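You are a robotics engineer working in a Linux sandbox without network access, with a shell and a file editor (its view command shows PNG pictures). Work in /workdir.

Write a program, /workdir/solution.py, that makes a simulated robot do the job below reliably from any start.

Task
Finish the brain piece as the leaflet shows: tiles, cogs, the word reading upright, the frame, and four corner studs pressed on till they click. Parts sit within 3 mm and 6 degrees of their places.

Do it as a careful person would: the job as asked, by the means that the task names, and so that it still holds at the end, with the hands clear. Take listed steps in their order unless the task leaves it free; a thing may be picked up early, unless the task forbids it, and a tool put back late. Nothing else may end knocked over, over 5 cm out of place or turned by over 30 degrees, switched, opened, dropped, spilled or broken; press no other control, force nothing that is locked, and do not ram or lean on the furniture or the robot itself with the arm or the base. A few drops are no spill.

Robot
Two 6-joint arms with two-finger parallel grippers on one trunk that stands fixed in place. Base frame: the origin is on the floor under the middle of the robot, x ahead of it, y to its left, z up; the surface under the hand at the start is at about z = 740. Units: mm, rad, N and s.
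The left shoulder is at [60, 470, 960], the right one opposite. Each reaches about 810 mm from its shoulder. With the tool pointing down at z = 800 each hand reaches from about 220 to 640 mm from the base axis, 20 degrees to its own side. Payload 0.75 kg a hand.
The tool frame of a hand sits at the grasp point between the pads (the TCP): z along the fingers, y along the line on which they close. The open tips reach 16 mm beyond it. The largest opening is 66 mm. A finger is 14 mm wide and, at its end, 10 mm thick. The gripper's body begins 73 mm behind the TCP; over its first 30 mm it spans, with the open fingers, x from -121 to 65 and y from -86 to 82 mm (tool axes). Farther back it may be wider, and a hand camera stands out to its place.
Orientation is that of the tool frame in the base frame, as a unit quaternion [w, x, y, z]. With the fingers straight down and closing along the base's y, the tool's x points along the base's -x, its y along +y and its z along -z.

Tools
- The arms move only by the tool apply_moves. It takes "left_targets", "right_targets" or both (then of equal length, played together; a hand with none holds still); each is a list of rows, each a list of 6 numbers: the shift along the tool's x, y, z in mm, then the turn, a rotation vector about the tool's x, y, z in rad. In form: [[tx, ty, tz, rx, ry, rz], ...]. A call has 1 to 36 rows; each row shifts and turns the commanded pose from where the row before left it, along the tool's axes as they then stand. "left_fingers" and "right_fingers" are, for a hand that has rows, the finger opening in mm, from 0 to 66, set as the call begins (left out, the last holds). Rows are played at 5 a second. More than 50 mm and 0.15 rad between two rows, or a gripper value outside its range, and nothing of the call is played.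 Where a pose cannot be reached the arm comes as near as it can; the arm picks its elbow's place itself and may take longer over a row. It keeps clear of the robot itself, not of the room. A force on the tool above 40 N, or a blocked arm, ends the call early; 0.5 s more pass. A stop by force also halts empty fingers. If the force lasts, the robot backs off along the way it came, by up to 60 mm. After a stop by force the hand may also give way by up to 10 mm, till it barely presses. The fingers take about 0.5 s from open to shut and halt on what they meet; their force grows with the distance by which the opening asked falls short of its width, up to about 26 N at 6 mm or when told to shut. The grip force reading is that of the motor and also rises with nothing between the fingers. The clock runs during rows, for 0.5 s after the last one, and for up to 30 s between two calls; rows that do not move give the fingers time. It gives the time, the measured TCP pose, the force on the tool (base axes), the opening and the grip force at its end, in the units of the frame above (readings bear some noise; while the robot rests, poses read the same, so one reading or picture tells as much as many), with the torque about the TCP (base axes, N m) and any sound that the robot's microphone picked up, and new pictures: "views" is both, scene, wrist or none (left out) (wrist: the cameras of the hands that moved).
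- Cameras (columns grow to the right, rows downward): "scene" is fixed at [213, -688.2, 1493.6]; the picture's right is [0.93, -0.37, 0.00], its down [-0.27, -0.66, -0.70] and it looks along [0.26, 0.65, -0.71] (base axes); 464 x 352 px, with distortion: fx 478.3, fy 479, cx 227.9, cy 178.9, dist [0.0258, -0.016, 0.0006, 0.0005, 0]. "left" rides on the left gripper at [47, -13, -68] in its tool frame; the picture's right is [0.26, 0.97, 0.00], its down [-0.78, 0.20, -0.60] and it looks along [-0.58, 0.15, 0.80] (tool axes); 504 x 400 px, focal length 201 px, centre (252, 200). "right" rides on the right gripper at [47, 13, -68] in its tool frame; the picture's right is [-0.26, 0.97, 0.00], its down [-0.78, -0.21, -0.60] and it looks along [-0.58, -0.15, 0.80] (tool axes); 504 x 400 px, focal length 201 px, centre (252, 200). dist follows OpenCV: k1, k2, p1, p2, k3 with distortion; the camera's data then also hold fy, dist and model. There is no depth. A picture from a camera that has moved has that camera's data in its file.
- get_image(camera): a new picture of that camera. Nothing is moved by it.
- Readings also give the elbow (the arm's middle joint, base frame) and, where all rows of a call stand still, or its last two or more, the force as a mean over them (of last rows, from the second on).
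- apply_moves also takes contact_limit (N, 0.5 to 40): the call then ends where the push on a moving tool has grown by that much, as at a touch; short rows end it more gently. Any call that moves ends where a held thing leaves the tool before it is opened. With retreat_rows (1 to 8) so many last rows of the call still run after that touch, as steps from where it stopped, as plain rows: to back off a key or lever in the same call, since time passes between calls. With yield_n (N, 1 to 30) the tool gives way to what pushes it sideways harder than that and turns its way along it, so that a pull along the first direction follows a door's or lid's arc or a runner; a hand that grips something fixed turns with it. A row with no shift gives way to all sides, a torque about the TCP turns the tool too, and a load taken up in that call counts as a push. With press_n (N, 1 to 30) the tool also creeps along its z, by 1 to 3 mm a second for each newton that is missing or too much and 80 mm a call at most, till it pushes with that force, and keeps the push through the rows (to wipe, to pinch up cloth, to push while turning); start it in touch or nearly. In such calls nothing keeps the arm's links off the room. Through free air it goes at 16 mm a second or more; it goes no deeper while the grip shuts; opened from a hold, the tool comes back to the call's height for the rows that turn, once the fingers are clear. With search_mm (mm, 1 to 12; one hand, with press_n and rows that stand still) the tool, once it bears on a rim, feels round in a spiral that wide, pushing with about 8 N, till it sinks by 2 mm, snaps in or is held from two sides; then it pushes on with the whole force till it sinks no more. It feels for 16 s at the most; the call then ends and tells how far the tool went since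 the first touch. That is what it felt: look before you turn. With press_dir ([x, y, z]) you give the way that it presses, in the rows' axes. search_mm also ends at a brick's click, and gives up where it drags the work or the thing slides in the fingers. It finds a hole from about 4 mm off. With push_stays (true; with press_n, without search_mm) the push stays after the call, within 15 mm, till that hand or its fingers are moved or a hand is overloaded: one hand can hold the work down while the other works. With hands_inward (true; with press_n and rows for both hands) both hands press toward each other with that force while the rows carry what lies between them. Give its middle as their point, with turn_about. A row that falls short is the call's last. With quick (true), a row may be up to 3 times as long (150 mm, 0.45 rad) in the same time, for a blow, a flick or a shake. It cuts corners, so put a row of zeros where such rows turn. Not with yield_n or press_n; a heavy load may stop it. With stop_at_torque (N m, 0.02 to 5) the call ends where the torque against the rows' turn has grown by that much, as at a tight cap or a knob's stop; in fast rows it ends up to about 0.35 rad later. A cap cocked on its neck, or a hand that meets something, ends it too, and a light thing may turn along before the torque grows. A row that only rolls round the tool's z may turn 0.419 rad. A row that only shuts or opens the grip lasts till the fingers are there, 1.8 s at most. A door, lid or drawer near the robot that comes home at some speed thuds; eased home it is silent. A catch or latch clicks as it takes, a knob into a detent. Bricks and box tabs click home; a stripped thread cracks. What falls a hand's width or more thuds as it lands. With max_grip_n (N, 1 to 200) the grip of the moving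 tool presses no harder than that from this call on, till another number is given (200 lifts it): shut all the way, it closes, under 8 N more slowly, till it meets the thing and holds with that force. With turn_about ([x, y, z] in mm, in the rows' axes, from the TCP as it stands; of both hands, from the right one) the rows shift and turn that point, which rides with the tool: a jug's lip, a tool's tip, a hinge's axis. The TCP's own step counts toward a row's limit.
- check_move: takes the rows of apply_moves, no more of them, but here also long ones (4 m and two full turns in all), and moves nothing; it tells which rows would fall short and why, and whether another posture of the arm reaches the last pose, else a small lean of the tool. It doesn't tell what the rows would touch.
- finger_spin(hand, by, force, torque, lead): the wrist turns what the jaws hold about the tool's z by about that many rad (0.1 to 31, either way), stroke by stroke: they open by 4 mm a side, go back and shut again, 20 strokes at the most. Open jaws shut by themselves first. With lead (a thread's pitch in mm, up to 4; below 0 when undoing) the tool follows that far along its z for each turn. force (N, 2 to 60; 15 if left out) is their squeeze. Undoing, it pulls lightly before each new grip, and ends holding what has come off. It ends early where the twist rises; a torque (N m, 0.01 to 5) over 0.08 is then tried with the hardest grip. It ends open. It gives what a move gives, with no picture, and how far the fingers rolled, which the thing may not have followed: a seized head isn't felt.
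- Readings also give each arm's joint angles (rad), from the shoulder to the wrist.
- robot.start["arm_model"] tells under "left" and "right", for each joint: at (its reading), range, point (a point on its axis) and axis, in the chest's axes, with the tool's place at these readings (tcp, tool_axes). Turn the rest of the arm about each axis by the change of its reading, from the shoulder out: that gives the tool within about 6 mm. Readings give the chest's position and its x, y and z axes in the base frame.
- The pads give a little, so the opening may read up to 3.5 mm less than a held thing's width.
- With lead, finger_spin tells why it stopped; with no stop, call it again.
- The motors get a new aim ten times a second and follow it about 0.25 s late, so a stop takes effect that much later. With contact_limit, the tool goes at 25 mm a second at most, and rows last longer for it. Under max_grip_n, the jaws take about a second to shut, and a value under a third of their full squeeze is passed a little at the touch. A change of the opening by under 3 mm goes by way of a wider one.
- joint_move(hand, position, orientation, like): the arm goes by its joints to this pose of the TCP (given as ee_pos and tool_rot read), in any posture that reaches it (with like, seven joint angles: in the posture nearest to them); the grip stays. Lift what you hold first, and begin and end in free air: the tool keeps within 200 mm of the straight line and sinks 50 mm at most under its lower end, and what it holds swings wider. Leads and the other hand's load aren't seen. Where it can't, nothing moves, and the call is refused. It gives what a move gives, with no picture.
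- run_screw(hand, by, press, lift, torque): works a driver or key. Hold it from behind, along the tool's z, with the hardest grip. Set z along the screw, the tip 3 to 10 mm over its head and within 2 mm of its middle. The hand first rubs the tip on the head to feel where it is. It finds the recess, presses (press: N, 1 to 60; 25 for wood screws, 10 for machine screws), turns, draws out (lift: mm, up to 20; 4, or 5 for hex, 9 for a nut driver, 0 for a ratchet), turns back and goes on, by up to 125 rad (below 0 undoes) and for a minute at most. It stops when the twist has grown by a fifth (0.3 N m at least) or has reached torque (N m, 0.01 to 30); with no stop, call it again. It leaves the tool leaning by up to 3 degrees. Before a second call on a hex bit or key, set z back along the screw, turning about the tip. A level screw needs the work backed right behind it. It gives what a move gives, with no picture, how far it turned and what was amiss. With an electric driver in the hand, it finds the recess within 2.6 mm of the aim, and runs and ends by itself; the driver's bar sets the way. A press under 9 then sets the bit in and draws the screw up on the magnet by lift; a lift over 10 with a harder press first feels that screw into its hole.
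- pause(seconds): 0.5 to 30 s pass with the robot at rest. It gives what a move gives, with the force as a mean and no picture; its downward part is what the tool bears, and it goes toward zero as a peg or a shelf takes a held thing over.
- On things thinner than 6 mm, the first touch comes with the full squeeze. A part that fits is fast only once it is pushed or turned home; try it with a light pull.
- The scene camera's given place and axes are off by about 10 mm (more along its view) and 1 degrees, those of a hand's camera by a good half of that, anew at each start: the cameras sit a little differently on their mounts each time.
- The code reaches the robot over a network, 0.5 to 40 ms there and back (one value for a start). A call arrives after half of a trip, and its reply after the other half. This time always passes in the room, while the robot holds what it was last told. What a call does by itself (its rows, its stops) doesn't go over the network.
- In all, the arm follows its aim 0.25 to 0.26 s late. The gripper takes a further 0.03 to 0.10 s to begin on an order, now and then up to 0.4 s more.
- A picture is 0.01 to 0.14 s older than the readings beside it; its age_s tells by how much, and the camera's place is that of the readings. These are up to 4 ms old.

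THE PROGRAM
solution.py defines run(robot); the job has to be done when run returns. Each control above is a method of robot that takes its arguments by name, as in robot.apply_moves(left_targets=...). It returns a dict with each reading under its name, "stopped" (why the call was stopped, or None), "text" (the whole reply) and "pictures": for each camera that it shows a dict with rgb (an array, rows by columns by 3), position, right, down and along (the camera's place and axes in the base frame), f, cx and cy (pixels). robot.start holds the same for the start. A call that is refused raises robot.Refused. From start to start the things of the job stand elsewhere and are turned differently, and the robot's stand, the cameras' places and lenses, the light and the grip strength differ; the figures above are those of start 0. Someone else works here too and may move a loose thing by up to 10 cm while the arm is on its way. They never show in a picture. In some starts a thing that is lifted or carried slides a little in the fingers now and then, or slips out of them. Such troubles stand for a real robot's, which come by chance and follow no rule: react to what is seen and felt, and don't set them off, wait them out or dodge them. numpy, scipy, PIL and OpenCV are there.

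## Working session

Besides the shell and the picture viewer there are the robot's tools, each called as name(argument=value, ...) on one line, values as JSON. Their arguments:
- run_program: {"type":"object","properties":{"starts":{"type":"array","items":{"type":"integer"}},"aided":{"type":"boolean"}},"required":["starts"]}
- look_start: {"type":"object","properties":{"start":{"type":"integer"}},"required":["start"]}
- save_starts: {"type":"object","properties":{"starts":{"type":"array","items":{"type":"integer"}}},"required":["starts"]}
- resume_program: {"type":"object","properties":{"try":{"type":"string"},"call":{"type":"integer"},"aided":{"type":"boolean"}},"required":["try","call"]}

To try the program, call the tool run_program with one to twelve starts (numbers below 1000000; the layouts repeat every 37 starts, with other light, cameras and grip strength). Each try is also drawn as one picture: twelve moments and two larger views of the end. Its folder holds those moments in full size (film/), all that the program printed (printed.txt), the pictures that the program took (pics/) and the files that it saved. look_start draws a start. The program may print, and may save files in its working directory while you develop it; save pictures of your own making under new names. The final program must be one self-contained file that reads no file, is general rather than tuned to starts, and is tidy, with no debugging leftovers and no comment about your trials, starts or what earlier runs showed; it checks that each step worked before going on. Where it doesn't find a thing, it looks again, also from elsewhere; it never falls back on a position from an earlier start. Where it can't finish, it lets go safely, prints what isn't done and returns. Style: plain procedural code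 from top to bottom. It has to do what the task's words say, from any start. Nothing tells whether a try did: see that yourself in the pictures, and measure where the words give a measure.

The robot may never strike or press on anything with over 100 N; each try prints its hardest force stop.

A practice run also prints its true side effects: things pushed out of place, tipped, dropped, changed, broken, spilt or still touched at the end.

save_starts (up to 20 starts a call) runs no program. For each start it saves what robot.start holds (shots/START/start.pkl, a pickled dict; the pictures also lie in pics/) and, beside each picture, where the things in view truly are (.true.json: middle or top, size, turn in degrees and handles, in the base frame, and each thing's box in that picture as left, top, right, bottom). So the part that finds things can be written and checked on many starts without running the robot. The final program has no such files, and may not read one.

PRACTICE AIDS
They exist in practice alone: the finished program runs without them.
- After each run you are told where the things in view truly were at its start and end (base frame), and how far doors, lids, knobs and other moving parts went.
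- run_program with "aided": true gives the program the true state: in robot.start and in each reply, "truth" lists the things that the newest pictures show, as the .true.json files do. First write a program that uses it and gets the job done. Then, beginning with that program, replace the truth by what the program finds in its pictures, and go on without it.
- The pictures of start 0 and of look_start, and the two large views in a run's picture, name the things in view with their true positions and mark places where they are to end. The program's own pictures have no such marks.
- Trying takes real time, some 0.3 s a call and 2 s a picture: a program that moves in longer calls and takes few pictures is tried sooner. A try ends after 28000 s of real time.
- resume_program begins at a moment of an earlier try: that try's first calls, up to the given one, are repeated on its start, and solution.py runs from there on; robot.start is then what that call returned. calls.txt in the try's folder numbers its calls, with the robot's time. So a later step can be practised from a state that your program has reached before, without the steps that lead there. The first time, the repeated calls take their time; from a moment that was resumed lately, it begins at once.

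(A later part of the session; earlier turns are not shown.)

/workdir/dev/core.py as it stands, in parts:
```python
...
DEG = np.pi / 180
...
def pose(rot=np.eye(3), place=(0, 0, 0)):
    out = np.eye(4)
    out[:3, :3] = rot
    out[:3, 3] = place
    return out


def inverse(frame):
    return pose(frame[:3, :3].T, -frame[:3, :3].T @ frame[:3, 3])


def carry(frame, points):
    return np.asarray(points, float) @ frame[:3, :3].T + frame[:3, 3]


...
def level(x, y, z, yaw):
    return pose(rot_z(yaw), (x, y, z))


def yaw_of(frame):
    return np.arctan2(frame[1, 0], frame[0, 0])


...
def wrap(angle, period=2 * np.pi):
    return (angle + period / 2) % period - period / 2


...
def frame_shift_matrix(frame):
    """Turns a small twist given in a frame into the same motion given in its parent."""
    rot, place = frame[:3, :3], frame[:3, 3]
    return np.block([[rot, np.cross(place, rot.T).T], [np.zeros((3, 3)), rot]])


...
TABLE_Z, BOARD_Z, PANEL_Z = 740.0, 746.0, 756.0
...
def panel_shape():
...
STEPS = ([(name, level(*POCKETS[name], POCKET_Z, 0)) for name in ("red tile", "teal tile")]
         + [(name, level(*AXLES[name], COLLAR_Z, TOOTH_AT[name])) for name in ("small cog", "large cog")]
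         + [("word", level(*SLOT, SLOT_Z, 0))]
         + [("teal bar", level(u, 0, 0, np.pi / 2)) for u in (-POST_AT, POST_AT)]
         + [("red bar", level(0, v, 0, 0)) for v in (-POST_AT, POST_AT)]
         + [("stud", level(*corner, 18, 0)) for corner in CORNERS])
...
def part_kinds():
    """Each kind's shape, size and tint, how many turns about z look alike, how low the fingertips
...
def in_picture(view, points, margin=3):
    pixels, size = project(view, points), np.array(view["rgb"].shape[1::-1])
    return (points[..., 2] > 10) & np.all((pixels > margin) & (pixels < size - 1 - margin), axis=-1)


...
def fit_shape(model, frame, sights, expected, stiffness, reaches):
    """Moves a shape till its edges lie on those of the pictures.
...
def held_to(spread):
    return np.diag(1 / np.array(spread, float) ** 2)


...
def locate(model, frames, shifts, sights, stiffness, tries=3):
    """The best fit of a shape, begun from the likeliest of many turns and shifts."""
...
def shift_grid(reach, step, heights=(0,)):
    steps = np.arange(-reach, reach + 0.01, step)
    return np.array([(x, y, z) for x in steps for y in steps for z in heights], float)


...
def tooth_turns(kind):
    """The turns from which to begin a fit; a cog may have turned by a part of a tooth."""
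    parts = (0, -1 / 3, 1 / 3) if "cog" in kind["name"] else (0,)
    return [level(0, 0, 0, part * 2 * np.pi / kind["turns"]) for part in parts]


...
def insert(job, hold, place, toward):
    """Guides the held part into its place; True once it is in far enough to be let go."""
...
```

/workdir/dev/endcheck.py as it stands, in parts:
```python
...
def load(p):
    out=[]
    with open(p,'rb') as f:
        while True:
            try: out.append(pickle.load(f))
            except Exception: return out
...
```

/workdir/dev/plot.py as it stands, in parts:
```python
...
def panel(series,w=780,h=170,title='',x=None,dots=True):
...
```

View /workdir/dev/a.png

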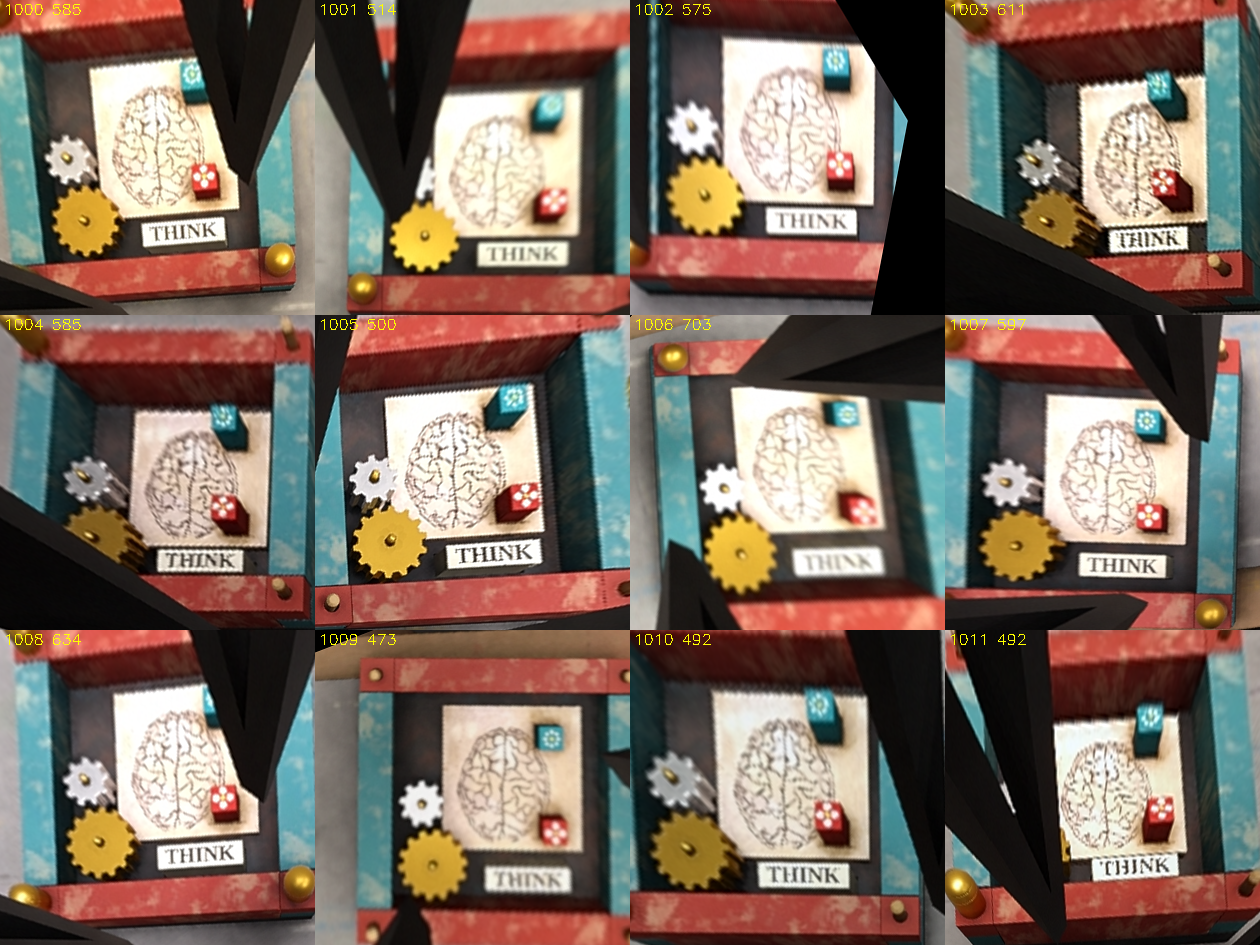

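run_program(starts=[1012,1013,1014,1015,1016,1017,1018,1019,1020,1021,1022,1023])

```text
start 1012: the program ran to its end; ended at 791 s after 538 calls; force stops 0; side effects: none; picture: runs/038_start1012/film.png
truly, at the start (base frame, mm): mounted brain panel middle [452.0, -50.0, 764.0], turned -90.0 degrees; teal flower tile middle [333.0, 150.0, 754.0], turned 3.0 degrees; red flower tile middle [603.0, -45.0, 754.0], turned -42.0 degrees; large cog middle [518.0, 147.0, 750.0], turned -37.0 degrees; small cog middle [593.0, -119.0, 750.0], turned 4.0 degrees; word block middle [313.0, -137.0, 747.0], turned 103.0 degrees; teal frame bar middle [423.0, 241.0, 755.0], turned -4.0 degrees; red frame bar middle [436.0, -345.0, 755.0], turned 179.0 degrees; teal frame bar middle [512.0, 369.0, 753.0], turned 47.0 degrees; red frame bar middle [692.0, -325.0, 753.0], turned -12.0 degrees; corner stud middle [584.0, 117.0, 754.0], turned -162.0 degrees; corner stud middle [631.0, 92.0, 754.0], turned 88.0 degrees; corner stud middle [370.0, -283.0, 754.0], turned 85.0 degrees; corner stud middle [527.0, -203.0, 754.0], turned -72.0 degrees; gray project board middle [492.0, -50.0, 743.0], turned -90.0 degrees
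truly, at the end (base frame, mm): mounted brain panel middle [458.0, -48.0, 764.0], turned -89.0 degrees; teal flower tile middle [502.0, -85.0, 761.0], turned 1.0 degrees; red flower tile middle [435.0, -89.0, 761.0], turned -89.0 degrees; large cog middle [410.0, -2.0, 765.0], turned -39.0 degrees; small cog middle [453.0, 7.0, 765.0], turned 31.0 degrees; word block middle [401.0, -71.0, 758.0], turned -89.0 degrees; teal frame bar middle [456.0, 40.0, 765.0], turned -179.0 degrees; red frame bar middle [370.0, -49.0, 765.0], turned -89.0 degrees; teal frame bar middle [459.0, -136.0, 765.0], turned -179.0 degrees; red frame bar middle [546.0, -46.0, 765.0], turned 91.0 degrees; corner stud middle [369.0, 39.0, 782.0], turned 169.0 degrees; corner stud middle [545.0, 42.0, 782.0], turned 74.0 degrees; corner stud middle [371.0, -137.0, 782.0], turned 101.0 degrees; corner stud middle [547.0, -134.0, 782.0], turned -57.0 degrees; gray project board middle [492.0, -50.0, 743.0], turned -90.0 degrees

start 1013: the program ran to its end; ended at 816 s after 546 calls; force stops 0; side effects: none; picture: runs/038_start1013/film.png
truly, at the start (base frame, mm): mounted brain panel middle [452.0, 100.0, 764.0], turned -90.0 degrees; teal flower tile middle [319.0, 356.0, 748.0], turned -11.0 degrees; red flower tile middle [506.0, -136.0, 754.0], turned 179.0 degrees; large cog middle [561.0, 271.0, 750.0], turned 78.0 degrees; small cog middle [321.0, -175.0, 748.0], turned -43.0 degrees; word block middle [611.0, 145.0, 753.0], turned 175.0 degrees; teal frame bar middle [472.0, 395.0, 755.0], turned 0.0 degrees; red frame bar middle [557.0, -145.0, 755.0], turned -90.0 degrees; teal frame bar middle [505.0, 461.0, 755.0], turned -4.0 degrees; red frame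 bar middle [615.0, -145.0, 755.0], turned -90.0 degrees; corner stud middle [312.0, 212.0, 748.0], turned -80.0 degrees; corner stud middle [581.0, 76.0, 754.0], turned 111.0 degrees; corner stud middle [431.0, -187.0, 754.0], turned 27.0 degrees; corner stud middle [381.0, -80.0, 754.0], turned 43.0 degrees; gray project board middle [492.0, 100.0, 743.0], turned -90.0 degrees; brain piece leaflet middle [762.0, 100.0, 873.0], turned -90.0 degrees
truly, at the end (base frame, mm): mounted brain panel middle [460.0, 98.0, 764.0], turned -89.0 degrees; teal flower tile middle [503.0, 62.0, 761.0], turned 1.0 degrees; red flower tile middle [437.0, 57.0, 761.0], turned -89.0 degrees; large cog middle [411.0, 144.0, 765.0], turned 65.0 degrees; small cog middle [455.0, 152.0, 765.0], turned -169.0 degrees; word block middle [402.0, 75.0, 758.0], turned -88.0 degrees; teal frame bar middle [457.0, 186.0, 765.0], turned -179.0 degrees; red frame bar middle [372.0, 95.0, 765.0], turned -89.0 degrees; teal frame bar middle [461.0, 9.0, 765.0], turned 1.0 degrees; red frame bar middle [547.0, 100.0, 765.0], turned -89.0 degrees; corner stud middle [370.0, 184.0, 782.0], turned -140.0 degrees; corner stud middle [546.0, 188.0, 782.0], turned 81.0 degrees; corner stud middle [550.0, 12.0, 782.0], turned 163.0 degrees; corner stud middle [374.0, 8.0, 782.0], turned 43.0 degrees; gray project board middle [492.0, 100.0, 743.0], turned -90.0 degrees; brain piece leaflet middle [762.0, 100.0, 873.0], turned -90.0 degrees

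start 1014: the program ran to its end; ended at 1128 s after 717 calls; force stops 2, the hardest at 40 N; side effects: none; picture: runs/038_start1014/film.png
truly, at the start (base frame, mm): mounted brain panel middle [502.0, 0.0, 764.0], turned -90.0 degrees; teal flower tile middle [343.0, 2.0, 748.0], turned 100.0 degrees; red flower tile middle [548.0, -190.0, 754.0], turned -91.0 degrees; large cog middle [569.0, 216.0, 750.0], turned 171.0 degrees; small cog middle [377.0, -256.0, 749.0], turned 113.0 degrees; word block middle [722.0, -323.0, 751.0], turned 26.0 degrees; teal frame bar middle [470.0, 288.0, 755.0], turned -172.0 degrees; red frame bar middle [607.0, -245.0, 755.0], turned -90.0 degrees; teal frame bar middle [524.0, 444.0, 752.0], turned 149.0 degrees; red frame bar middle [665.0, -245.0, 755.0], turned -90.0 degrees; corner stud middle [644.0, 97.0, 754.0], turned 76.0 degrees; corner stud middle [628.0, -83.0, 754.0], turned -119.0 degrees; corner stud middle [440.0, -260.0, 754.0], turned -52.0 degrees; corner stud middle [383.0, -142.0, 754.0], turned 146.0 degrees; gray project board middle [542.0, 0.0, 743.0], turned -90.0 degrees
truly, at the end (base frame, mm): mounted brain panel middle [508.0, -3.0, 764.0], turned -90.0 degrees; teal flower tile middle [550.0, -41.0, 761.0], turned -90.0 degrees; red flower tile middle [484.0, -44.0, 761.0], turned 0.0 degrees; large cog middle [461.0, 44.0, 765.0], turned 167.0 degrees; small cog middle [503.0, 52.0, 765.0], turned -10.0 degrees; word block middle [450.0, -25.0, 758.0], turned -90.0 degrees; teal frame bar middle [508.0, 85.0, 765.0], turned 0.0 degrees; red frame bar middle [419.0, -4.0, 765.0], turned -90.0 degrees; teal frame bar middle [508.0, -91.0, 765.0], turned 0.0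 degrees; red frame bar middle [596.0, -2.0, 765.0], turned 90.0 degrees; corner stud middle [419.0, 85.0, 782.0], turned -44.0 degrees; corner stud middle [420.0, -91.0, 782.0], turned 153.0 degrees; corner stud middle [596.0, -91.0, 782.0], turned -142.0 degrees; corner stud middle [595.0, 85.0, 782.0], turned 176.0 degrees; gray project board middle [542.0, 0.0, 743.0], turned -90.0 degrees
The right arm was stopped: stopped in row 6 (right hand): the force on the tool passed its limit at 40 N (the readings are from after the stop); the commanded pose is now the measured one
The right arm was stopped: stopped in row 3 (right hand): the force on the tool passed its limit at 40 N (the readings are from after the stop); the commanded pose is now the measured one

start 1015: the program ran to its end; ended at 882 s after 598 calls; force stops 0; side effects: none; picture: runs/038_start1015/film.png
truly, at the start (base frame, mm): mounted brain panel middle [414.0, 25.0, 764.0], turned -178.0 degrees; teal flower tile middle [602.0, 176.0, 754.0], turned -120.0 degrees; red flower tile middle [340.0, -192.0, 754.0], turned 21.0 degrees; large cog middle [537.0, 385.0, 744.0], turned 82.0 degrees; small cog middle [479.0, -376.0, 750.0], turned -148.0 degrees; word block middle [630.0, 18.0, 753.0], turned 71.0 degrees; teal frame bar middle [472.0, 245.0, 755.0], turned 0.0 degrees; red frame bar middle [557.0, -295.0, 755.0], turned -90.0 degrees; teal frame bar middle [472.0, 300.0, 755.0], turned 0.0 degrees; red frame bar middle [615.0, -295.0, 755.0], turned -90.0 degrees; corner stud middle [565.0, 78.0, 754.0], turned 19.0 degrees; corner stud middle [318.0, 223.0, 748.0], turned 124.0 degrees; corner stud middle [390.0, -323.0, 754.0], turned -179.0 degrees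; corner stud middle [303.0, -129.0, 748.0], turned 109.0 degrees; gray project board middle [492.0, -50.0, 743.0], turned -90.0 degrees
truly, at the end (base frame, mm): mounted brain panel middle [420.0, 22.0, 764.0], turned -178.0 degrees; teal flower tile middle [383.0, -21.0, 761.0], turned -178.0 degrees; red flower tile middle [378.0, 44.0, 761.0], turned 92.0 degrees; large cog middle [466.0, 71.0, 765.0], turned 56.0 degrees; small cog middle [475.0, 29.0, 765.0], turned -99.0 degrees; word block middle [396.0, 80.0, 758.0], turned -178.0 degrees; teal frame bar middle [508.0, 25.0, 765.0], turned 92.0 degrees; red frame bar middle [418.0, 111.0, 765.0], turned 2.0 degrees; teal frame bar middle [332.0, 20.0, 765.0], turned -88.0 degrees; red frame bar middle [422.0, -66.0, 765.0], turned -178.0 degrees; corner stud middle [505.0, 113.0, 782.0], turned 21.0 degrees; corner stud middle [329.0, 108.0, 782.0], turned 66.0 degrees; corner stud middle [335.0, -68.0, 782.0], turned -163.0 degrees; corner stud middle [511.0, -63.0, 782.0], turned 96.0 degrees; gray project board middle [492.0, -50.0, 743.0], turned -90.0 degrees

start 1016: the program ran to its end; ended at 781 s after 537 calls; force stops 0; side effects: none; picture: runs/038_start1016/film.png
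truly, at the start (base frame, mm): mounted brain panel middle [402.0, 0.0, 764.0], turned -90.0 degrees; teal flower tile middle [304.0, 390.0, 754.0], turned -179.0 degrees; red flower tile middle [393.0, -324.0, 754.0], turned 99.0 degrees; large cog middle [260.0, 285.0, 748.0], turned 153.0 degrees; small cog middle [250.0, 36.0, 744.0], turned 168.0 degrees; word block middle [291.0, -179.0, 753.0], turned 37.0 degrees; teal frame bar middle [553.0, 311.0, 755.0], turned -137.0 degrees; red frame bar middle [507.0, -245.0, 755.0], turned -90.0 degrees; teal frame bar middle [477.0, 454.0, 749.0], turned 0.0 degrees; red frame bar middle [565.0, -245.0, 755.0], turned -90.0 degrees; corner stud middle [380.0, 240.0, 754.0], turned -4.0 degrees; corner stud middle [428.0, 332.0, 754.0], turned 29.0 degrees; corner stud middle [699.0, -274.0, 748.0], turned -88.0 degrees; corner stud middle [345.0, -154.0, 754.0], turned 86.0 degrees; gray project board middle [442.0, 0.0, 743.0], turned -90.0 degrees; brain piece leaflet middle [712.0, 0.0, 873.0], turned -90.0 degrees
truly, at the end (base frame, mm): mounted brain panel middle [405.0, 1.0, 764.0], turned -90.0 degrees; teal flower tile middle [447.0, -36.0, 761.0], turned -90.0 degrees; red flower tile middle [381.0, -39.0, 761.0], turned 180.0 degrees; large cog middle [358.0, 48.0, 765.0], turned 141.0 degrees; small cog middle [401.0, 56.0, 765.0], turned 149.0 degrees; word block middle [347.0, -20.0, 758.0], turned -90.0 degrees; teal frame bar middle [404.0, 90.0, 765.0], turned 0.0 degrees; red frame bar middle [316.0, 1.0, 765.0], turned -90.0 degrees; teal frame bar middle [405.0, -87.0, 765.0], turned 180.0 degrees; red frame bar middle [493.0, 1.0, 765.0], turned -90.0 degrees; corner stud middle [317.0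, 90.0, 782.0], turned -20.0 degrees; corner stud middle [493.0, 89.0, 782.0], turned -2.0 degrees; corner stud middle [492.0, -87.0, 782.0], turned -73.0 degrees; corner stud middle [316.0, -86.0, 782.0], turned 115.0 degrees; gray project board middle [442.0, 0.0, 743.0], turned -90.0 degrees; brain piece leaflet middle [712.0, 0.0, 873.0], turned -90.0 degrees
truly, parts that move: door lever turns from 0 (shut) to 40 (open) degrees: -0 at the start, -0 to -0 on the way, -0 at the end

start 1017: the program ran to its end; ended at 959 s after 614 calls; force stops 0; side effects: none; picture: runs/038_start1017/film.png
truly, at the start (base frame, mm): mounted brain panel middle [393.0, 25.0, 764.0], turned 179.0 degrees; teal flower tile middle [333.0, 154.0, 754.0], turned -32.0 degrees; red flower tile middle [296.0, -267.0, 748.0], turned -18.0 degrees; large cog middle [510.0, 349.0, 748.0], turned -81.0 degrees; small cog middle [325.0, -128.0, 750.0], turned -140.0 degrees; word block middle [577.0, -108.0, 753.0], turned 95.0 degrees; teal frame bar middle [497.0, 276.0, 755.0], turned 173.0 degrees; red frame bar middle [455.0, -382.0, 755.0], turned 8.0 degrees; teal frame bar middle [632.0, 151.0, 755.0], turned 87.0 degrees; red frame bar middle [610.0, -300.0, 755.0], turned -90.0 degrees; corner stud middle [564.0, 167.0, 754.0], turned -154.0 degrees; corner stud middle [608.0, -169.0, 754.0], turned 71.0 degrees; corner stud middle [362.0, -184.0, 754.0], turned -39.0 degrees; corner stud middle [407.0, -302.0, 754.0], turned -150.0 degrees; gray project board middle [488.0, -54.0, 743.0], turned -90.0 degrees
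truly, at the end (base frame, mm): mounted brain panel middle [396.0, 23.0, 764.0], turned 180.0 degrees; teal flower tile middle [358.0, -19.0, 761.0], turned -91.0 degrees; red flower tile middle [355.0, 47.0, 761.0], turned 0.0 degrees; large cog middle [443.0, 69.0, 765.0], turned -53.0 degrees; small cog middle [451.0, 27.0, 765.0], turned 99.0 degrees; word block middle [374.0, 81.0, 758.0], turned 180.0 degrees; teal frame bar middle [308.0, 23.0, 765.0], turned 90.0 degrees; red frame bar middle [395.0, -65.0, 765.0], turned 0.0 degrees; teal frame bar middle [484.0, 23.0, 765.0], turned -90.0 degrees; red frame bar middle [396.0, 111.0, 765.0], turned 0.0 degrees; corner stud middle [484.0, 110.0, 782.0], turned 162.0 degrees; corner stud middle [483.0, -66.0, 782.0], turned 86.0 degrees; corner stud middle [308.0, 112.0, 782.0], turned -9.0 degrees; corner stud middle [307.0, -64.0, 782.0], turned -120.0 degrees; gray project board middle [488.0, -54.0, 743.0], turned -90.0 degrees

start 1018: the program ran to its end; ended at 815 s after 548 calls; force stops 0; side effects: none; picture: runs/038_start1018/film.png
truly, at the start (base frame, mm): mounted brain panel middle [502.0, -50.0, 764.0], turned -90.0 degrees; teal flower tile middle [351.0, 145.0, 748.0], turned 58.0 degrees; red flower tile middle [454.0, -197.0, 754.0], turned 51.0 degrees; large cog middle [574.0, 129.0, 750.0], turned 83.0 degrees; small cog middle [380.0, -223.0, 750.0], turned 98.0 degrees; word block middle [470.0, 114.0, 753.0], turned -123.0 degrees; teal frame bar middle [522.0, 245.0, 755.0], turned 0.0 degrees; red frame bar middle [589.0, -373.0, 755.0], turned -97.0 degrees; teal frame bar middle [568.0, 301.0, 755.0], turned -171.0 degrees; red frame bar middle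 [726.0, -363.0, 754.0], turned -26.0 degrees; corner stud middle [681.0, 201.0, 754.0], turned 157.0 degrees; corner stud middle [385.0, 82.0, 754.0], turned -131.0 degrees; corner stud middle [367.0, -328.0, 748.0], turned -68.0 degrees; corner stud middle [488.0, -314.0, 754.0], turned 118.0 degrees; gray project board middle [542.0, -50.0, 743.0], turned -90.0 degrees
truly, at the end (base frame, mm): mounted brain panel middle [508.0, -48.0, 764.0], turned -90.0 degrees; teal flower tile middle [550.0, -85.0, 761.0], turned 0.0 degrees; red flower tile middle [484.0, -89.0, 761.0], turned 0.0 degrees; large cog middle [460.0, -1.0, 765.0], turned 90.0 degrees; small cog middle [503.0, 8.0, 765.0], turned -51.0 degrees; word block middle [450.0, -70.0, 758.0], turned -90.0 degrees; teal frame bar middle [507.0, 41.0, 765.0], turned -180.0 degrees; red frame bar middle [419.0, -48.0, 765.0], turned -90.0 degrees; teal frame bar middle [507.0, -136.0, 765.0], turned 0.0 degrees; red frame bar middle [596.0, -47.0, 765.0], turned 90.0 degrees; corner stud middle [595.0, 41.0, 782.0], turned 143.0 degrees; corner stud middle [419.0, 40.0, 782.0], turned -130.0 degrees; corner stud middle [596.0, -135.0, 782.0], turned 178.0 degrees; corner stud middle [420.0, -136.0, 782.0], turned 149.0 degrees; gray project board middle [542.0, -50.0, 743.0], turned -90.0 degrees

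start 1019: the program ran to its end; ended at 816 s after 552 calls; force stops 0; side effects: none; picture: runs/038_start1019/film.png
truly, at the start (base frame, mm): mounted brain panel middle [402.0, 0.0, 764.0], turned -90.0 degrees; teal flower tile middle [496.0, 236.0, 754.0], turned -26.0 degrees; red flower tile middle [270.0, -99.0, 751.0], turned -121.0 degrees; large cog middle [266.0, 162.0, 748.0], turned 13.0 degrees; small cog middle [576.0, 32.0, 750.0], turned 41.0 degrees; word block middle [490.0, 168.0, 753.0], turned 5.0 degrees; teal frame bar middle [422.0, 295.0, 755.0], turned 0.0 degrees; red frame bar middle [471.0, -330.0, 755.0], turned -99.0 degrees; teal frame bar middle [499.0, 367.0, 755.0], turned -7.0 degrees; red frame bar middle [565.0, -245.0, 755.0], turned -90.0 degrees; corner stud middle [381.0, 166.0, 754.0], turned 0.0 degrees; corner stud middle [417.0, 241.0, 754.0], turned -36.0 degrees; corner stud middle [528.0, -26.0, 754.0], turned 81.0 degrees; corner stud middle [637.0, -285.0, 748.0], turned -44.0 degrees; gray project board middle [442.0, 0.0, 743.0], turned -90.0 degrees
truly, at the end (base frame, mm): mounted brain panel middle [407.0, 1.0, 764.0], turned -89.0 degrees; teal flower tile middle [450.0, -36.0, 761.0], turned -90.0 degrees; red flower tile middle [384.0, -40.0, 761.0], turned -90.0 degrees; large cog middle [360.0, 47.0, 765.0], turned -13.0 degrees; small cog middle [403.0, 56.0, 765.0], turned 31.0 degrees; word block middle [349.0, -21.0, 758.0], turned -90.0 degrees; teal frame bar middle [406.0, 89.0, 765.0], turned -179.0 degrees; red frame bar middle [495.0, 2.0, 765.0], turned -90.0 degrees; teal frame bar middle [407.0, -88.0, 765.0], turned -179.0 degrees; red frame bar middle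 [318.0, 0.0, 765.0], turned -89.0 degrees; corner stud middle [318.0, 88.0, 782.0], turned 1.0 degrees; corner stud middle [320.0, -88.0, 782.0], turned -66.0 degrees; corner stud middle [494.0, 89.0, 782.0], turned 156.0 degrees; corner stud middle [496.0, -87.0, 782.0], turned -14.0 degrees; gray project board middle [442.0, 0.0, 743.0], turned -90.0 degrees

start 1020: the program ran to its end; ended at 902 s after 582 calls; force stops 0; side effects: none; picture: runs/038_start1020/film.png
truly, at the start (base frame, mm): mounted brain panel middle [452.0, 50.0, 764.0], turned -90.0 degrees; teal flower tile middle [310.0, 181.0, 748.0], turned -42.0 degrees; red flower tile middle [462.0, -107.0, 754.0], turned 169.0 degrees; large cog middle [311.0, 16.0, 748.0], turned 5.0 degrees; small cog middle [599.0, -91.0, 750.0], turned -9.0 degrees; word block middle [610.0, -6.0, 753.0], turned 153.0 degrees; teal frame bar middle [508.0, 266.0, 755.0], turned -59.0 degrees; red frame bar middle [557.0, -195.0, 755.0], turned -90.0 degrees; teal frame bar middle [395.0, 356.0, 755.0], turned 83.0 degrees; red frame bar middle [661.0, -271.0, 754.0], turned -129.0 degrees; corner stud middle [628.0, 239.0, 754.0], turned 53.0 degrees; corner stud middle [506.0, -259.0, 754.0], turned 151.0 degrees; corner stud middle [395.0, -211.0, 754.0], turned -83.0 degrees; gray project board middle [492.0, 50.0, 743.0], turned -90.0 degrees
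truly, at the end (base frame, mm): mounted brain panel middle [455.0, 49.0, 764.0], turned -90.0 degrees; teal flower tile middle [498.0, 11.0, 761.0], turned 90.0 degrees; red flower tile middle [431.0, 8.0, 761.0], turned 180.0 degrees; large cog middle [409.0, 95.0, 765.0], turned -14.0 degrees; small cog middle [452.0, 104.0, 765.0], turned 30.0 degrees; word block middle [397.0, 27.0, 758.0], turned -89.0 degrees; teal frame bar middle [456.0, 137.0, 765.0], turned 180.0 degrees; red frame bar middle [367.0, 49.0, 765.0], turned -90.0 degrees; teal frame bar middle [455.0, -40.0, 765.0], turned 180.0 degrees; red frame bar middle [543.0, 49.0, 765.0], turned -90.0 degrees; corner stud middle [368.0, 137.0, 782.0], turned 53.0 degrees; corner stud middle [544.0, 136.0, 782.0], turned 166.0 degrees; corner stud middle [543.0, -40.0, 782.0], turned 166.0 degrees; corner stud middle [367.0, -39.0, 782.0], turned -82.0 degrees; gray project board middle [492.0, 50.0, 743.0], turned -90.0 degrees

start 1021: the program ran to its end; ended at 819 s after 546 calls; force stops 0; side effects: none; picture: runs/038_start1021/film.png
truly, at the start (base frame, mm): mounted brain panel middle [402.0, 47.0, 764.0], turned -179.0 degrees; teal flower tile middle [591.0, 168.0, 754.0], turned -42.0 degrees; red flower tile middle [375.0, -174.0, 754.0], turned 170.0 degrees; large cog middle [389.0, 410.0, 750.0], turned 158.0 degrees; small cog middle [701.0, -216.0, 744.0], turned -29.0 degrees; word block middle [434.0, 208.0, 753.0], turned -175.0 degrees; teal frame bar middle [508.0, 325.0, 755.0], turned -3.0 degrees; red frame bar middle [494.0, -288.0, 755.0], turned 99.0 degrees; teal frame bar middle [432.0, 260.0, 755.0], turned -175.0 degrees; red frame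 bar middle [589.0, -74.0, 755.0], turned 94.0 degrees; corner stud middle [538.0, 178.0, 754.0], turned 148.0 degrees; corner stud middle [508.0, 418.0, 754.0], turned -30.0 degrees; corner stud middle [328.0, -277.0, 754.0], turned 174.0 degrees; corner stud middle [567.0, 57.0, 754.0], turned 43.0 degrees; gray project board middle [471.0, 31.0, 743.0], turned -89.0 degrees
truly, at the end (base frame, mm): mounted brain panel middle [407.0, 43.0, 764.0], turned -178.0 degrees; teal flower tile middle [371.0, -1.0, 761.0], turned -88.0 degrees; red flower tile middle [366.0, 64.0, 761.0], turned -178.0 degrees; large cog middle [452.0, 91.0, 765.0], turned 130.0 degrees; small cog middle [462.0, 48.0, 765.0], turned 21.0 degrees; word block middle [383.0, 100.0, 758.0], turned -178.0 degrees; teal frame bar middle [319.0, 39.0, 765.0], turned -88.0 degrees; red frame bar middle [411.0, -45.0, 765.0], turned 2.0 degrees; teal frame bar middle [495.0, 46.0, 765.0], turned -88.0 degrees; red frame bar middle [404.0, 131.0, 765.0], turned 2.0 degrees; corner stud middle [492.0, 134.0, 782.0], turned 135.0 degrees; corner stud middle [316.0, 127.0, 782.0], turned -133.0 degrees; corner stud middle [322.0, -48.0, 782.0], turned 164.0 degrees; corner stud middle [498.0, -42.0, 782.0], turned 45.0 degrees; gray project board middle [472.0, 31.0, 743.0], turned -89.0 degrees

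start 1022: the program ran to its end; ended at 910 s after 602 calls; force stops 0; side effects: none; picture: runs/038_start1022/film.png
truly, at the start (base frame, mm): mounted brain panel middle [402.0, -100.0, 764.0], turned -90.0 degrees; teal flower tile middle [574.0, -45.0, 754.0], turned 171.0 degrees; red flower tile middle [384.0, -395.0, 754.0], turned 69.0 degrees; large cog middle [435.0, 104.0, 750.0], turned 160.0 degrees; small cog middle [451.0, -413.0, 750.0], turned -47.0 degrees; word block middle [536.0, 68.0, 753.0], turned -47.0 degrees; teal frame bar middle [358.0, 340.0, 749.0], turned -11.0 degrees; red frame bar middle [507.0, -345.0, 755.0], turned -90.0 degrees; teal frame bar middle [585.0, 174.0, 755.0], turned 14.0 degrees; red frame bar middle [634.0, -383.0, 753.0], turned -26.0 degrees; corner stud middle [312.0, 34.0, 754.0], turned 106.0 degrees; corner stud middle [450.0, 34.0, 754.0], turned -10.0 degrees; corner stud middle [342.0, -350.0, 754.0], turned -21.0 degrees; corner stud middle [371.0, -310.0, 754.0], turned -33.0 degrees; gray project board middle [442.0, -100.0, 743.0], turned -90.0 degrees; brain piece leaflet middle [712.0, -100.0, 873.0], turned -90.0 degrees
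truly, at the end (base frame, mm): mounted brain panel middle [409.0, -98.0, 764.0], turned -90.0 degrees; teal flower tile middle [452.0, -135.0, 761.0], turned -180.0 degrees; red flower tile middle [386.0, -139.0, 761.0], turned -180.0 degrees; large cog middle [361.0, -51.0, 765.0], turned 167.0 degrees; small cog middle [404.0, -43.0, 765.0], turned -49.0 degrees; word block middle [351.0, -120.0, 758.0], turned -90.0 degrees; teal frame bar middle [409.0, -186.0, 765.0], turned -180.0 degrees; red frame bar middle [320.0, -98.0, 765.0], turned -90.0 degrees; teal frame bar middle [408.0, -10.0, 765.0], turned 0.0 degrees; red frame bar middle [496.0, -97.0, 765.0], turned 90.0 degrees; corner stud middle [320.0, -10.0, 782.0], turned 90.0 degrees; corner stud middle [496.0, -10.0, 782.0], turned -40.0 degrees; corner stud middle [497.0, -186.0, 782.0], turned -6.0 degrees; corner stud middle [321.0, -186.0, 782.0], turned -18.0 degrees; gray project board middle [442.0, -100.0, 743.0], turned -90.0 degrees; brain piece leaflet middle [712.0, -100.0, 873.0], turned -90.0 degrees
truly, parts that move: door lever turns from 0 (shut) to 40 (open) degrees: -0 at the start, -0 to -0 on the way, -0 at the end
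The left arm was stopped: stopped in row 6 (left hand): the held thing left the tool; the commanded pose is now the measured one

start 1023: the program ran to its end; ended at 1308 s after 783 calls; force stops 2, the hardest at 40 N; side effects: none; picture: runs/038_start1023/film.png
truly, at the start (base frame, mm): mounted brain panel middle [463.0, 90.0, 764.0], turned -179.0 degrees; teal flower tile middle [513.0, 326.0, 754.0], turned -167.0 degrees; red flower tile middle [303.0, -242.0, 748.0], turned -106.0 degrees; large cog middle [481.0, 250.0, 750.0], turned 149.0 degrees; small cog middle [505.0, -225.0, 750.0], turned 103.0 degrees; word block middle [608.0, -36.0, 753.0], turned 157.0 degrees; teal frame bar middle [624.0, 146.0, 755.0], turned -96.0 degrees; red frame bar middle [557.0, -195.0, 755.0], turned -90.0 degrees; teal frame bar middle [386.0, 383.0, 755.0], turned -84.0 degrees; red frame bar middle [698.0, -210.0, 753.0], turned -7.0 degrees; corner stud middle [603.0, 463.0, 748.0], turned 173.0 degrees; corner stud middle [480.0, 447.0, 751.0], turned 123.0 degrees; corner stud middle [300.0, -62.0, 748.0], turned 128.0 degrees; corner stud middle [311.0, 18.0, 748.0], turned -92.0 degrees; gray project board middle [492.0, 50.0, 743.0], turned -90.0 degrees; brain piece leaflet middle [762.0, 50.0, 873.0], turned -90.0 degrees
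truly, at the end (base frame, mm): mounted brain panel middle [469.0, 86.0, 764.0], turned -179.0 degrees; teal flower tile middle [432.0, 42.0, 761.0], turned 91.0 degrees; red flower tile middle [428.0, 108.0, 761.0], turned -179.0 degrees; large cog middle [515.0, 134.0, 765.0], turned 125.0 degrees; small cog middle [524.0, 91.0, 765.0], turned -140.0 degrees; word block middle [446.0, 143.0, 758.0], turned -179.0 degrees; teal frame bar middle [557.0, 87.0, 765.0], turned 91.0 degrees; red frame bar middle [468.0, 174.0, 765.0], turned 1.0 degrees; teal frame bar middle [381.0, 85.0, 765.0], turned -89.0 degrees; red frame bar middle [470.0, -2.0, 765.0], turned 1.0 degrees; corner stud middle [382.0, -3.0, 782.0], turned 145.0 degrees; corner stud middle [556.0, 175.0, 782.0], turned 2.0 degrees; corner stud middle [380.0, 173.0, 782.0], turned 145.0 degrees; corner stud middle [558.0, -1.0, 782.0], turned -92.0 degrees; gray project board middle [492.0, 50.0, 743.0], turned -90.0 degrees; brain piece leaflet middle [762.0, 50.0, 873.0], turned -90.0 degrees
The right arm was stopped: stopped in row 7 (right hand): the force on the tool passed its limit at 40 N (the readings are from after the stop); the commanded pose is now the measured one
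The right arm was stopped: stopped in row 5 (right hand): the force on the tool passed its limit at 40 N (the readings are from after the stop); the commanded pose is now the measured one
```

```bash
cd /workdir; cat > dev/end038.txt <<'E'
1012;458 -48 764 -89;502 -85 761 1;435 -89 761 -89;410 -2 765 -39;453 7 765 31;401 -71 758 -89;456 40 765 -179;370 -49 765 -89;459 -136 765 -179;546 -46 765 91;369 39 782 169;545 42 782 74;371 -137 782 101;547 -134 782 -57
1013;460 98 764 -89;503 62 761 1;437 57 761 -89;411 144 765 65;455 152 765 -169;402 75 758 -88;457 186 765 -179;372 95 765 -89;461 9 765 1;547 100 765 -89;370 184 782 -140;546 188 782 81;550 12 782 163;374 8 782 43
1014;508 -3 764 -90;550 -41 761 -90;484 -44 761 0;461 44 765 167;503 52 765 -10;450 -25 758 -90;508 85 765 0;419 -4 765 -90;508 -91 765 0;596 -2 765 90;419 85 782 -44;420 -91 782 153;596 -91 782 -142;595 85 782 176
1015;420 22 764 -178;383 -21 761 -178;378 44 761 92;466 71 765 56;475 29 765 -99;396 80 758 -178;508 25 765 92;418 111 765 2;332 20 765 -88;422 -66 765 -178;505 113 782 21;329 108 782 66;335 -68 782 -163;511 -63 782 96
1016;405 1 764 -90;447 -36 761 -90;381 -39 761 180;358 48 765 141;401 56 765 149;347 -20 758 -90;404 90 765 0;316 1 765 -90;405 -87 765 180;493 1 765 -90;317 90 782 -20;493 89 782 -2;492 -87 782 -73;316 -86 782 115
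1017;396 23 764 180;358 -19 761 -91;355 47 761 0;443 69 765 -53;451 27 765 99;374 81 758 180;308 23 765 90;395 -65 765 0;484 23 765 -90;396 111 765 0;484 110 782 162;483 -66 782 86;308 112 782 -9;307 -64 782 -120
1018;508 -48 764 -90;550 -85 761 0;484 -89 761 0;460 -1 765 90;503 8 765 -51;450 -70 758 -90;507 41 765 -180;419 -48 765 -90;507 -136 765 0;596 -47 765 90;595 41 782 143;419 40 782 -130;596 -135 782 178;420 -136 782 149
1019;407 1 764 -89;450 -36 761 -90;384 -40 761 -90;360 47 765 -13;403 56 765 31;349 -21 758 -90;406 89 765 -179;495 2 765 -90;407 -88 765 -179;318 0 765 -89;318 88 782 1;320 -88 782 -66;494 89 782 156;496 -87 782 -14
1020;455 49 764 -90;498 11 761 90;431 8 761 180;409 95 765 -14;452 104 765 30;397 27 758 -89;456 137 765 180;367 49 765 -90;455 -40 765 180;543 49 765 -90;368 137 782 53;544 136 782 166;543 -40 782 166;367 -39 782 -82
1021;407 43 764 -178;371 -1 761 -88;366 64 761 -178;452 91 765 130;462 48 765 21;383 100 758 -178;319 39 765 -88;411 -45 765 2;495 46 765 -88;404 131 765 2;492 134 782 135;316 127 782 -133;322 -48 782 164;498 -42 782 45
1022;409 -98 764 -90;452 -135 761 -180;386 -139 761 -180;361 -51 765 167;404 -43 765 -49;351 -120 758 -90;409 -186 765 -180;320 -98 765 -90;408 -10 765 0;496 -97 765 90;320 -10 782 90;496 -10 782 -40;497 -186 782 -6;321 -186 782 -18
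1023;469 86 764 -179;432 42 761 91;428 108 761 -179;515 134 765 125;524 91 765 -140;446 143 758 -179;557 87 765 91;468 174 765 1;381 85 765 -89;470 -2 765 1;382 -3 782 145;556 175 782 2;380 173 782 145;558 -1 782 -92
E
python3 dev/judge.py dev/end038.txt; grep -c "Not done" runs/038_*/printed.txt | tr '\n' ' '; python3 dev/ends.py 038
```

```text
1012 parts 13 worst xy 1.2 mm, z 0 mm, turn 1.4 deg OK
1013 parts 13 worst xy 1.5 mm, z 0 mm, turn 1.0 deg OK
1014 parts 13 worst xy 1.4 mm, z 0 mm, turn 0.1 deg OK
1015 parts 13 worst xy 1.5 mm, z 0 mm, turn 2.6 deg OK
1016 parts 13 worst xy 1.4 mm, z 0 mm, turn 1.0 deg OK
1017 parts 13 worst xy 1.4 mm, z 0 mm, turn 1.6 deg OK
1018 parts 13 worst xy 1.4 mm, z 0 mm, turn 1.0 deg OK
1019 parts 13 worst xy 1.8 mm, z 0 mm, turn 1.1 deg OK
1020 parts 13 worst xy 1.4 mm, z 0 mm, turn 1.1 deg OK
1021 parts 13 worst xy 1.6 mm, z 0 mm, turn 1.0 deg OK
1022 parts 13 worst xy 1.4 mm, z 0 mm, turn 1.0 deg OK
1023 parts 13 worst xy 1.3 mm, z 0 mm, turn 4.6 deg OK
runs/038_start1012/printed.txt:0 runs/038_start1013/printed.txt:0 runs/038_start1014/printed.txt:0 runs/038_start1015/printed.txt:0 runs/038_start1016/printed.txt:0 runs/038_start1017/printed.txt:0 runs/038_start1018/printed.txt:0 runs/038_start1019/printed.txt:0 runs/038_start1020/printed.txt:0 runs/038_start1021/printed.txt:0 runs/038_start1022/printed.txt:0 runs/038_start1023/printed.txt:0 
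```

View /workdir/dev/a.png

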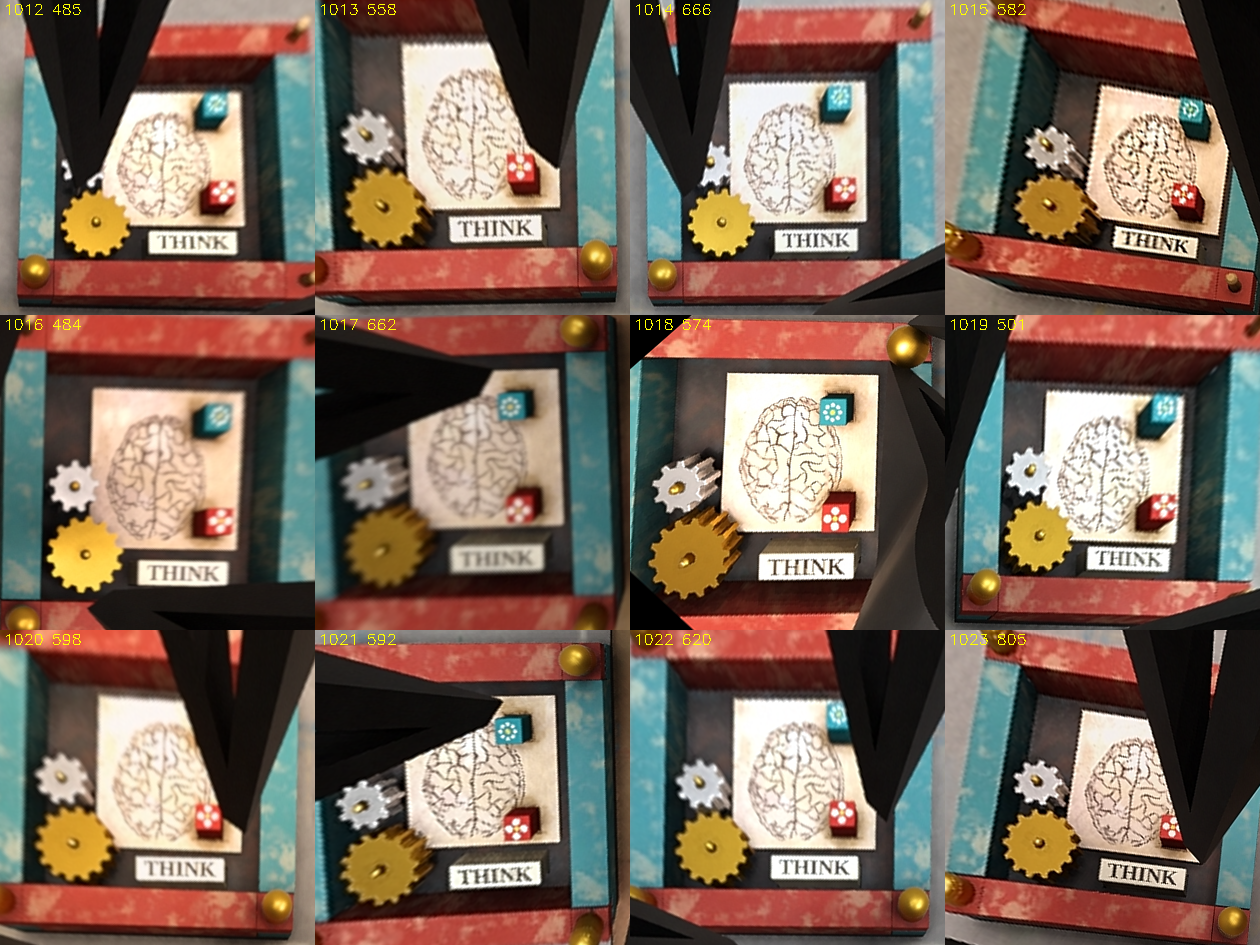

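```bash
cd /workdir; cat dev/endcheck.py; for r in 029 030 031 036; do python3 dev/endcheck.py $r 2>&1 | cut -c1-200; done; cat runs/038_start1023/pics/$(ls runs/038_start1023/pics | grep json | tail -1)
```

```text
import pickle, sys, glob, numpy as np
def load(p):
    out=[]
    with open(p,'rb') as f:
        while True:
            try: out.append(pickle.load(f))
            except Exception: return out
G={'red flower tile':[(40.4,-24,761,0,90)],'teal flower tile':[(37.3,42.2,761,0,90)],'small cog':[(-55,-4,765,0,40)],'large cog':[(-47,-47,765,0,360/14)],'word block':[(22,-58,758,0,360)],
 'teal frame bar':[(u,0,765,90,180) for u in(-88,88)],'red frame bar':[(0,v,765,0,180) for v in(-88,88)],'corner stud':[(u,v,782,0,1e-3) for u in(-88,88) for v in(-88,88)]}
def errors(T):
    p=[t for t in T if 'panel' in t['name']]
    if not p: return {}
    p=p[0]; y=np.radians(p['yaw']); c,s=np.cos(y),np.sin(y); out={}
    for t in T:
        if t['name'] in G:
            d=np.array(t['centre'])-p['centre']; q=np.array([c*d[0]+s*d[1],-s*d[0]+c*d[1],t['centre'][2]])
            k=int(np.argmin([np.linalg.norm(q-g[:3]) for g in G[t['name']]])); g=G[t['name']][k]
            out[t['name'],k]=(np.linalg.norm((q-g[:3])[:2]),q[2]-g[2],(t['yaw']-p['yaw']-g[3]+g[4]/2)%g[4]-g[4]/2,t.get('tilt',0))
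    return out
if __name__=='__main__':
  for d in sorted(sum([glob.glob('runs/%s_start*'%a) for a in sys.argv[1:]],[])):
    E={}
    for n,a,r in load(d+'/log.pkl'):
        for k,e in errors(r.get('truth') or []).items():
            if e[0]<40 or not k[0].endswith(('bar','stud')): E[k]=e
    bad={k:np.round(e,1).tolist() for k,e in E.items() if e[0]>2.6 or abs(e[1])>1.1 or abs(e[2])>4 or e[3]>2}
    print(d[5:],len(E),bad)
029_start114 13 {}
029_start124 13 {}
029_start125 13 {}
029_start126 13 {}
029_start127 13 {}
029_start128 13 {}
029_start129 13 {}
029_start130 13 {}
029_start131 13 {}
029_start132 13 {}
029_start133 13 {}
029_start134 13 {}
030_start135 13 {}
030_start136 13 {}
030_start137 13 {}
030_start138 13 {}
030_start139 13 {}
030_start140 13 {}
030_start141 13 {}
030_start142 13 {}
030_start143 13 {}
030_start144 13 {}
030_start145 13 {}
030_start146 5 {('teal flower tile', 0): [404.5, -7.0, -23.0, 0.0], ('red flower tile', 0): [161.4, -6.0, -24.0, 90.0], ('large cog', 0): [389.6, -16.0, -12.9, 12.0], ('small cog', 0): [175.8, -15.0, 
031_start119 13 {}
031_start146 13 {}
031_start147 13 {}
031_start148 9 {('red frame bar', 1): [2.1, 40.0, 0.0, 175.0]}
031_start149 13 {}
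031_start150 13 {}
031_start151 13 {}
031_start152 13 {}
031_start153 13 {}
031_start154 13 {}
031_start155 13 {}
031_start156 13 {}
036_start148 13 {}
036_start149 13 {}
036_start157 13 {}
036_start158 13 {}
036_start159 13 {}
036_start160 13 {}
036_start161 13 {}
036_start162 13 {}
036_start163 13 {}
036_start164 13 {}
036_start165 13 {}
036_start166 13 {}
{"position": [306.3, 3.5, 923.5], "right": [0.7136, 0.6995, 0.0369], "down": [0.4506, -0.4986, 0.7406], "along": [0.5364, -0.5119, -0.6711], "f": 201.3, "cx": 252.0, "cy": 200.0, "age_s": 0.026}
```

```bash
cd /workdir; cat > dev/cogtrace.py <<'E'
import sys, glob, json, numpy as np, cv2
sys.path.insert(0,'dev')
from core import *
run,s=sys.argv[1:3]
p=[[float(v) for v in l.split(';')[1].split()] for l in open('dev/end%s.txt'%run) if l.startswith(s)][0]
K=part_kinds(); P=panel_shape(); panel=level(p[0],p[1],PANEL_Z,p[3]*DEG)
places={n:pl for n,pl in STEPS}
for f in sorted(glob.glob('runs/%s_start%s/pics/*.json'%(run,s)))[40:]:
    if 'scene' in f: continue
    hand='left' if 'left' in f else 'right'
    c=json.load(open(f)); rgb=cv2.imread(f[:-4]+'png')[...,::-1].astype('f')
    cam=pose(Rotation.from_matrix(np.array([c['right'],c['down'],c['along']]).T).as_matrix(),c['position'])
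    view={'rgb':rgb,'f':c['f'],'centre':np.array([c['cx'],c['cy']])-0.5}
    cog=panel@places['large cog']; loc=carry(inverse(cam),cog[:3,3])
    if not in_picture(view,loc[None],20)[0] or np.linalg.norm(loc)>260: continue
    sights=[(view,cam,[],1.0)]
    k=K['large cog']
    fit=locate(k,[cog@level(0,0,0,t*DEG) for t in(0,8,-8)],shift_grid(24,1.5,(-8,0,8)),sights,held_to([20,20,8,3*DEG,3*DEG,10*DEG]))
    if fit['match']<0.6: continue
    st=fit['pose']@inverse(places['large cog']); st=pose(panel[:3,:3],carry(fit['pose'],[0,0,0])-panel[:3,:3]@places['large cog'][:3,3])
    to=frame_shift_matrix(inverse(places['large cog']))
    pf=max((fit_shape(P,q,sights,q,to.T@held_to([2,2,2,4*DEG,4*DEG,5*DEG])@to,(7,5,4,3,2,2)) for q in [st@places['large cog']@level(0,0,0,t*DEG)@inverse(places['large cog']) for t in(-4,0,4)]),key=lambda x:x['match'])
    g=pf['pose']@places['large cog']
    cf=max((fit_shape(k,g@t,sights,g@t,held_to([1,1,.5,.3*DEG,.3*DEG,10*DEG]),(4,3,2,2)) for t in tooth_turns(k)),key=lambda x:x['match'])
    if cf['match']>0.6 and pf['match']>0.25: print(f.split('/')[-1][:-5],'cog %.2f panel %.2f'%(cf['match'],pf['match']),'turn %.1f'%(wrap(yaw_of(inverse(g)@cf['pose']),2*np.pi/14)/DEG),np.round(c['position']))
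E
python3 dev/cogtrace.py 038 1023 > dev/c1.txt & python3 dev/cogtrace.py 037 1002 > dev/c2.txt; wait; cat dev/c1.txt; echo; cat dev/c2.txt
```

```text
293_left cog 0.64 panel 0.27 turn -6.8 [474. 157. 855.]
296_left cog 0.65 panel 0.29 turn -7.5 [474. 157. 850.]
306_left cog 0.86 panel 0.46 turn -4.1 [499. 186. 921.]
307_left cog 0.89 panel 0.79 turn -3.2 [447. 114. 924.]
385_left cog 0.90 panel 0.81 turn -3.6 [436. 208. 988.]
457_left cog 0.67 panel 0.32 turn -4.0 [409. 188. 922.]
458_left cog 0.92 panel 0.69 turn -3.6 [393.  99. 924.]
639_left cog 0.92 panel 0.59 turn -3.7 [493. 221. 995.]
656_right cog 0.93 panel 0.46 turn -3.9 [342.   8. 864.]
723_left cog 0.71 panel 0.31 turn -2.6 [498. 189. 883.]
739_left cog 0.66 panel 0.42 turn -0.7 [528. 226. 920.]
740_left cog 0.84 panel 0.32 turn -4.1 [482. 150. 920.]
756_right cog 0.71 panel 0.51 turn -1.1 [496. -51. 862.]
771_right cog 0.81 panel 0.45 turn -3.7 [450. -28. 892.]
805_left cog 0.66 panel 0.31 turn -4.0 [384. 212. 931.]

194_left cog 0.74 panel 0.59 turn -5.8 [486. 106. 906.]
196_left cog 0.76 panel 0.78 turn -3.3 [421.  40. 907.]
216_right cog 0.82 panel 0.39 turn -4.4 [423. -31. 822.]
240_left cog 0.76 panel 0.57 turn -3.1 [442. 118. 920.]
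242_left cog 0.65 panel 0.68 turn -3.6 [376.  56. 918.]
313_right cog 0.86 panel 0.60 turn -4.6 [422. -37. 965.]
314_right cog 0.88 panel 0.53 turn -4.0 [ 460. -114.  966.]
331_left cog 0.80 panel 0.30 turn -5.2 [390. 102. 895.]
343_left cog 0.78 panel 0.39 turn -5.6 [389. 101. 865.]
349_left cog 0.83 panel 0.45 turn -5.5 [390. 100. 857.]
539_right cog 0.67 panel 0.45 turn -6.2 [ 476. -139.  888.]
558_right cog 0.73 panel 0.53 turn -4.4 [ 448. -113.  925.]
619_left cog 0.81 panel 0.48 turn -4.0 [341.  75. 927.]
```

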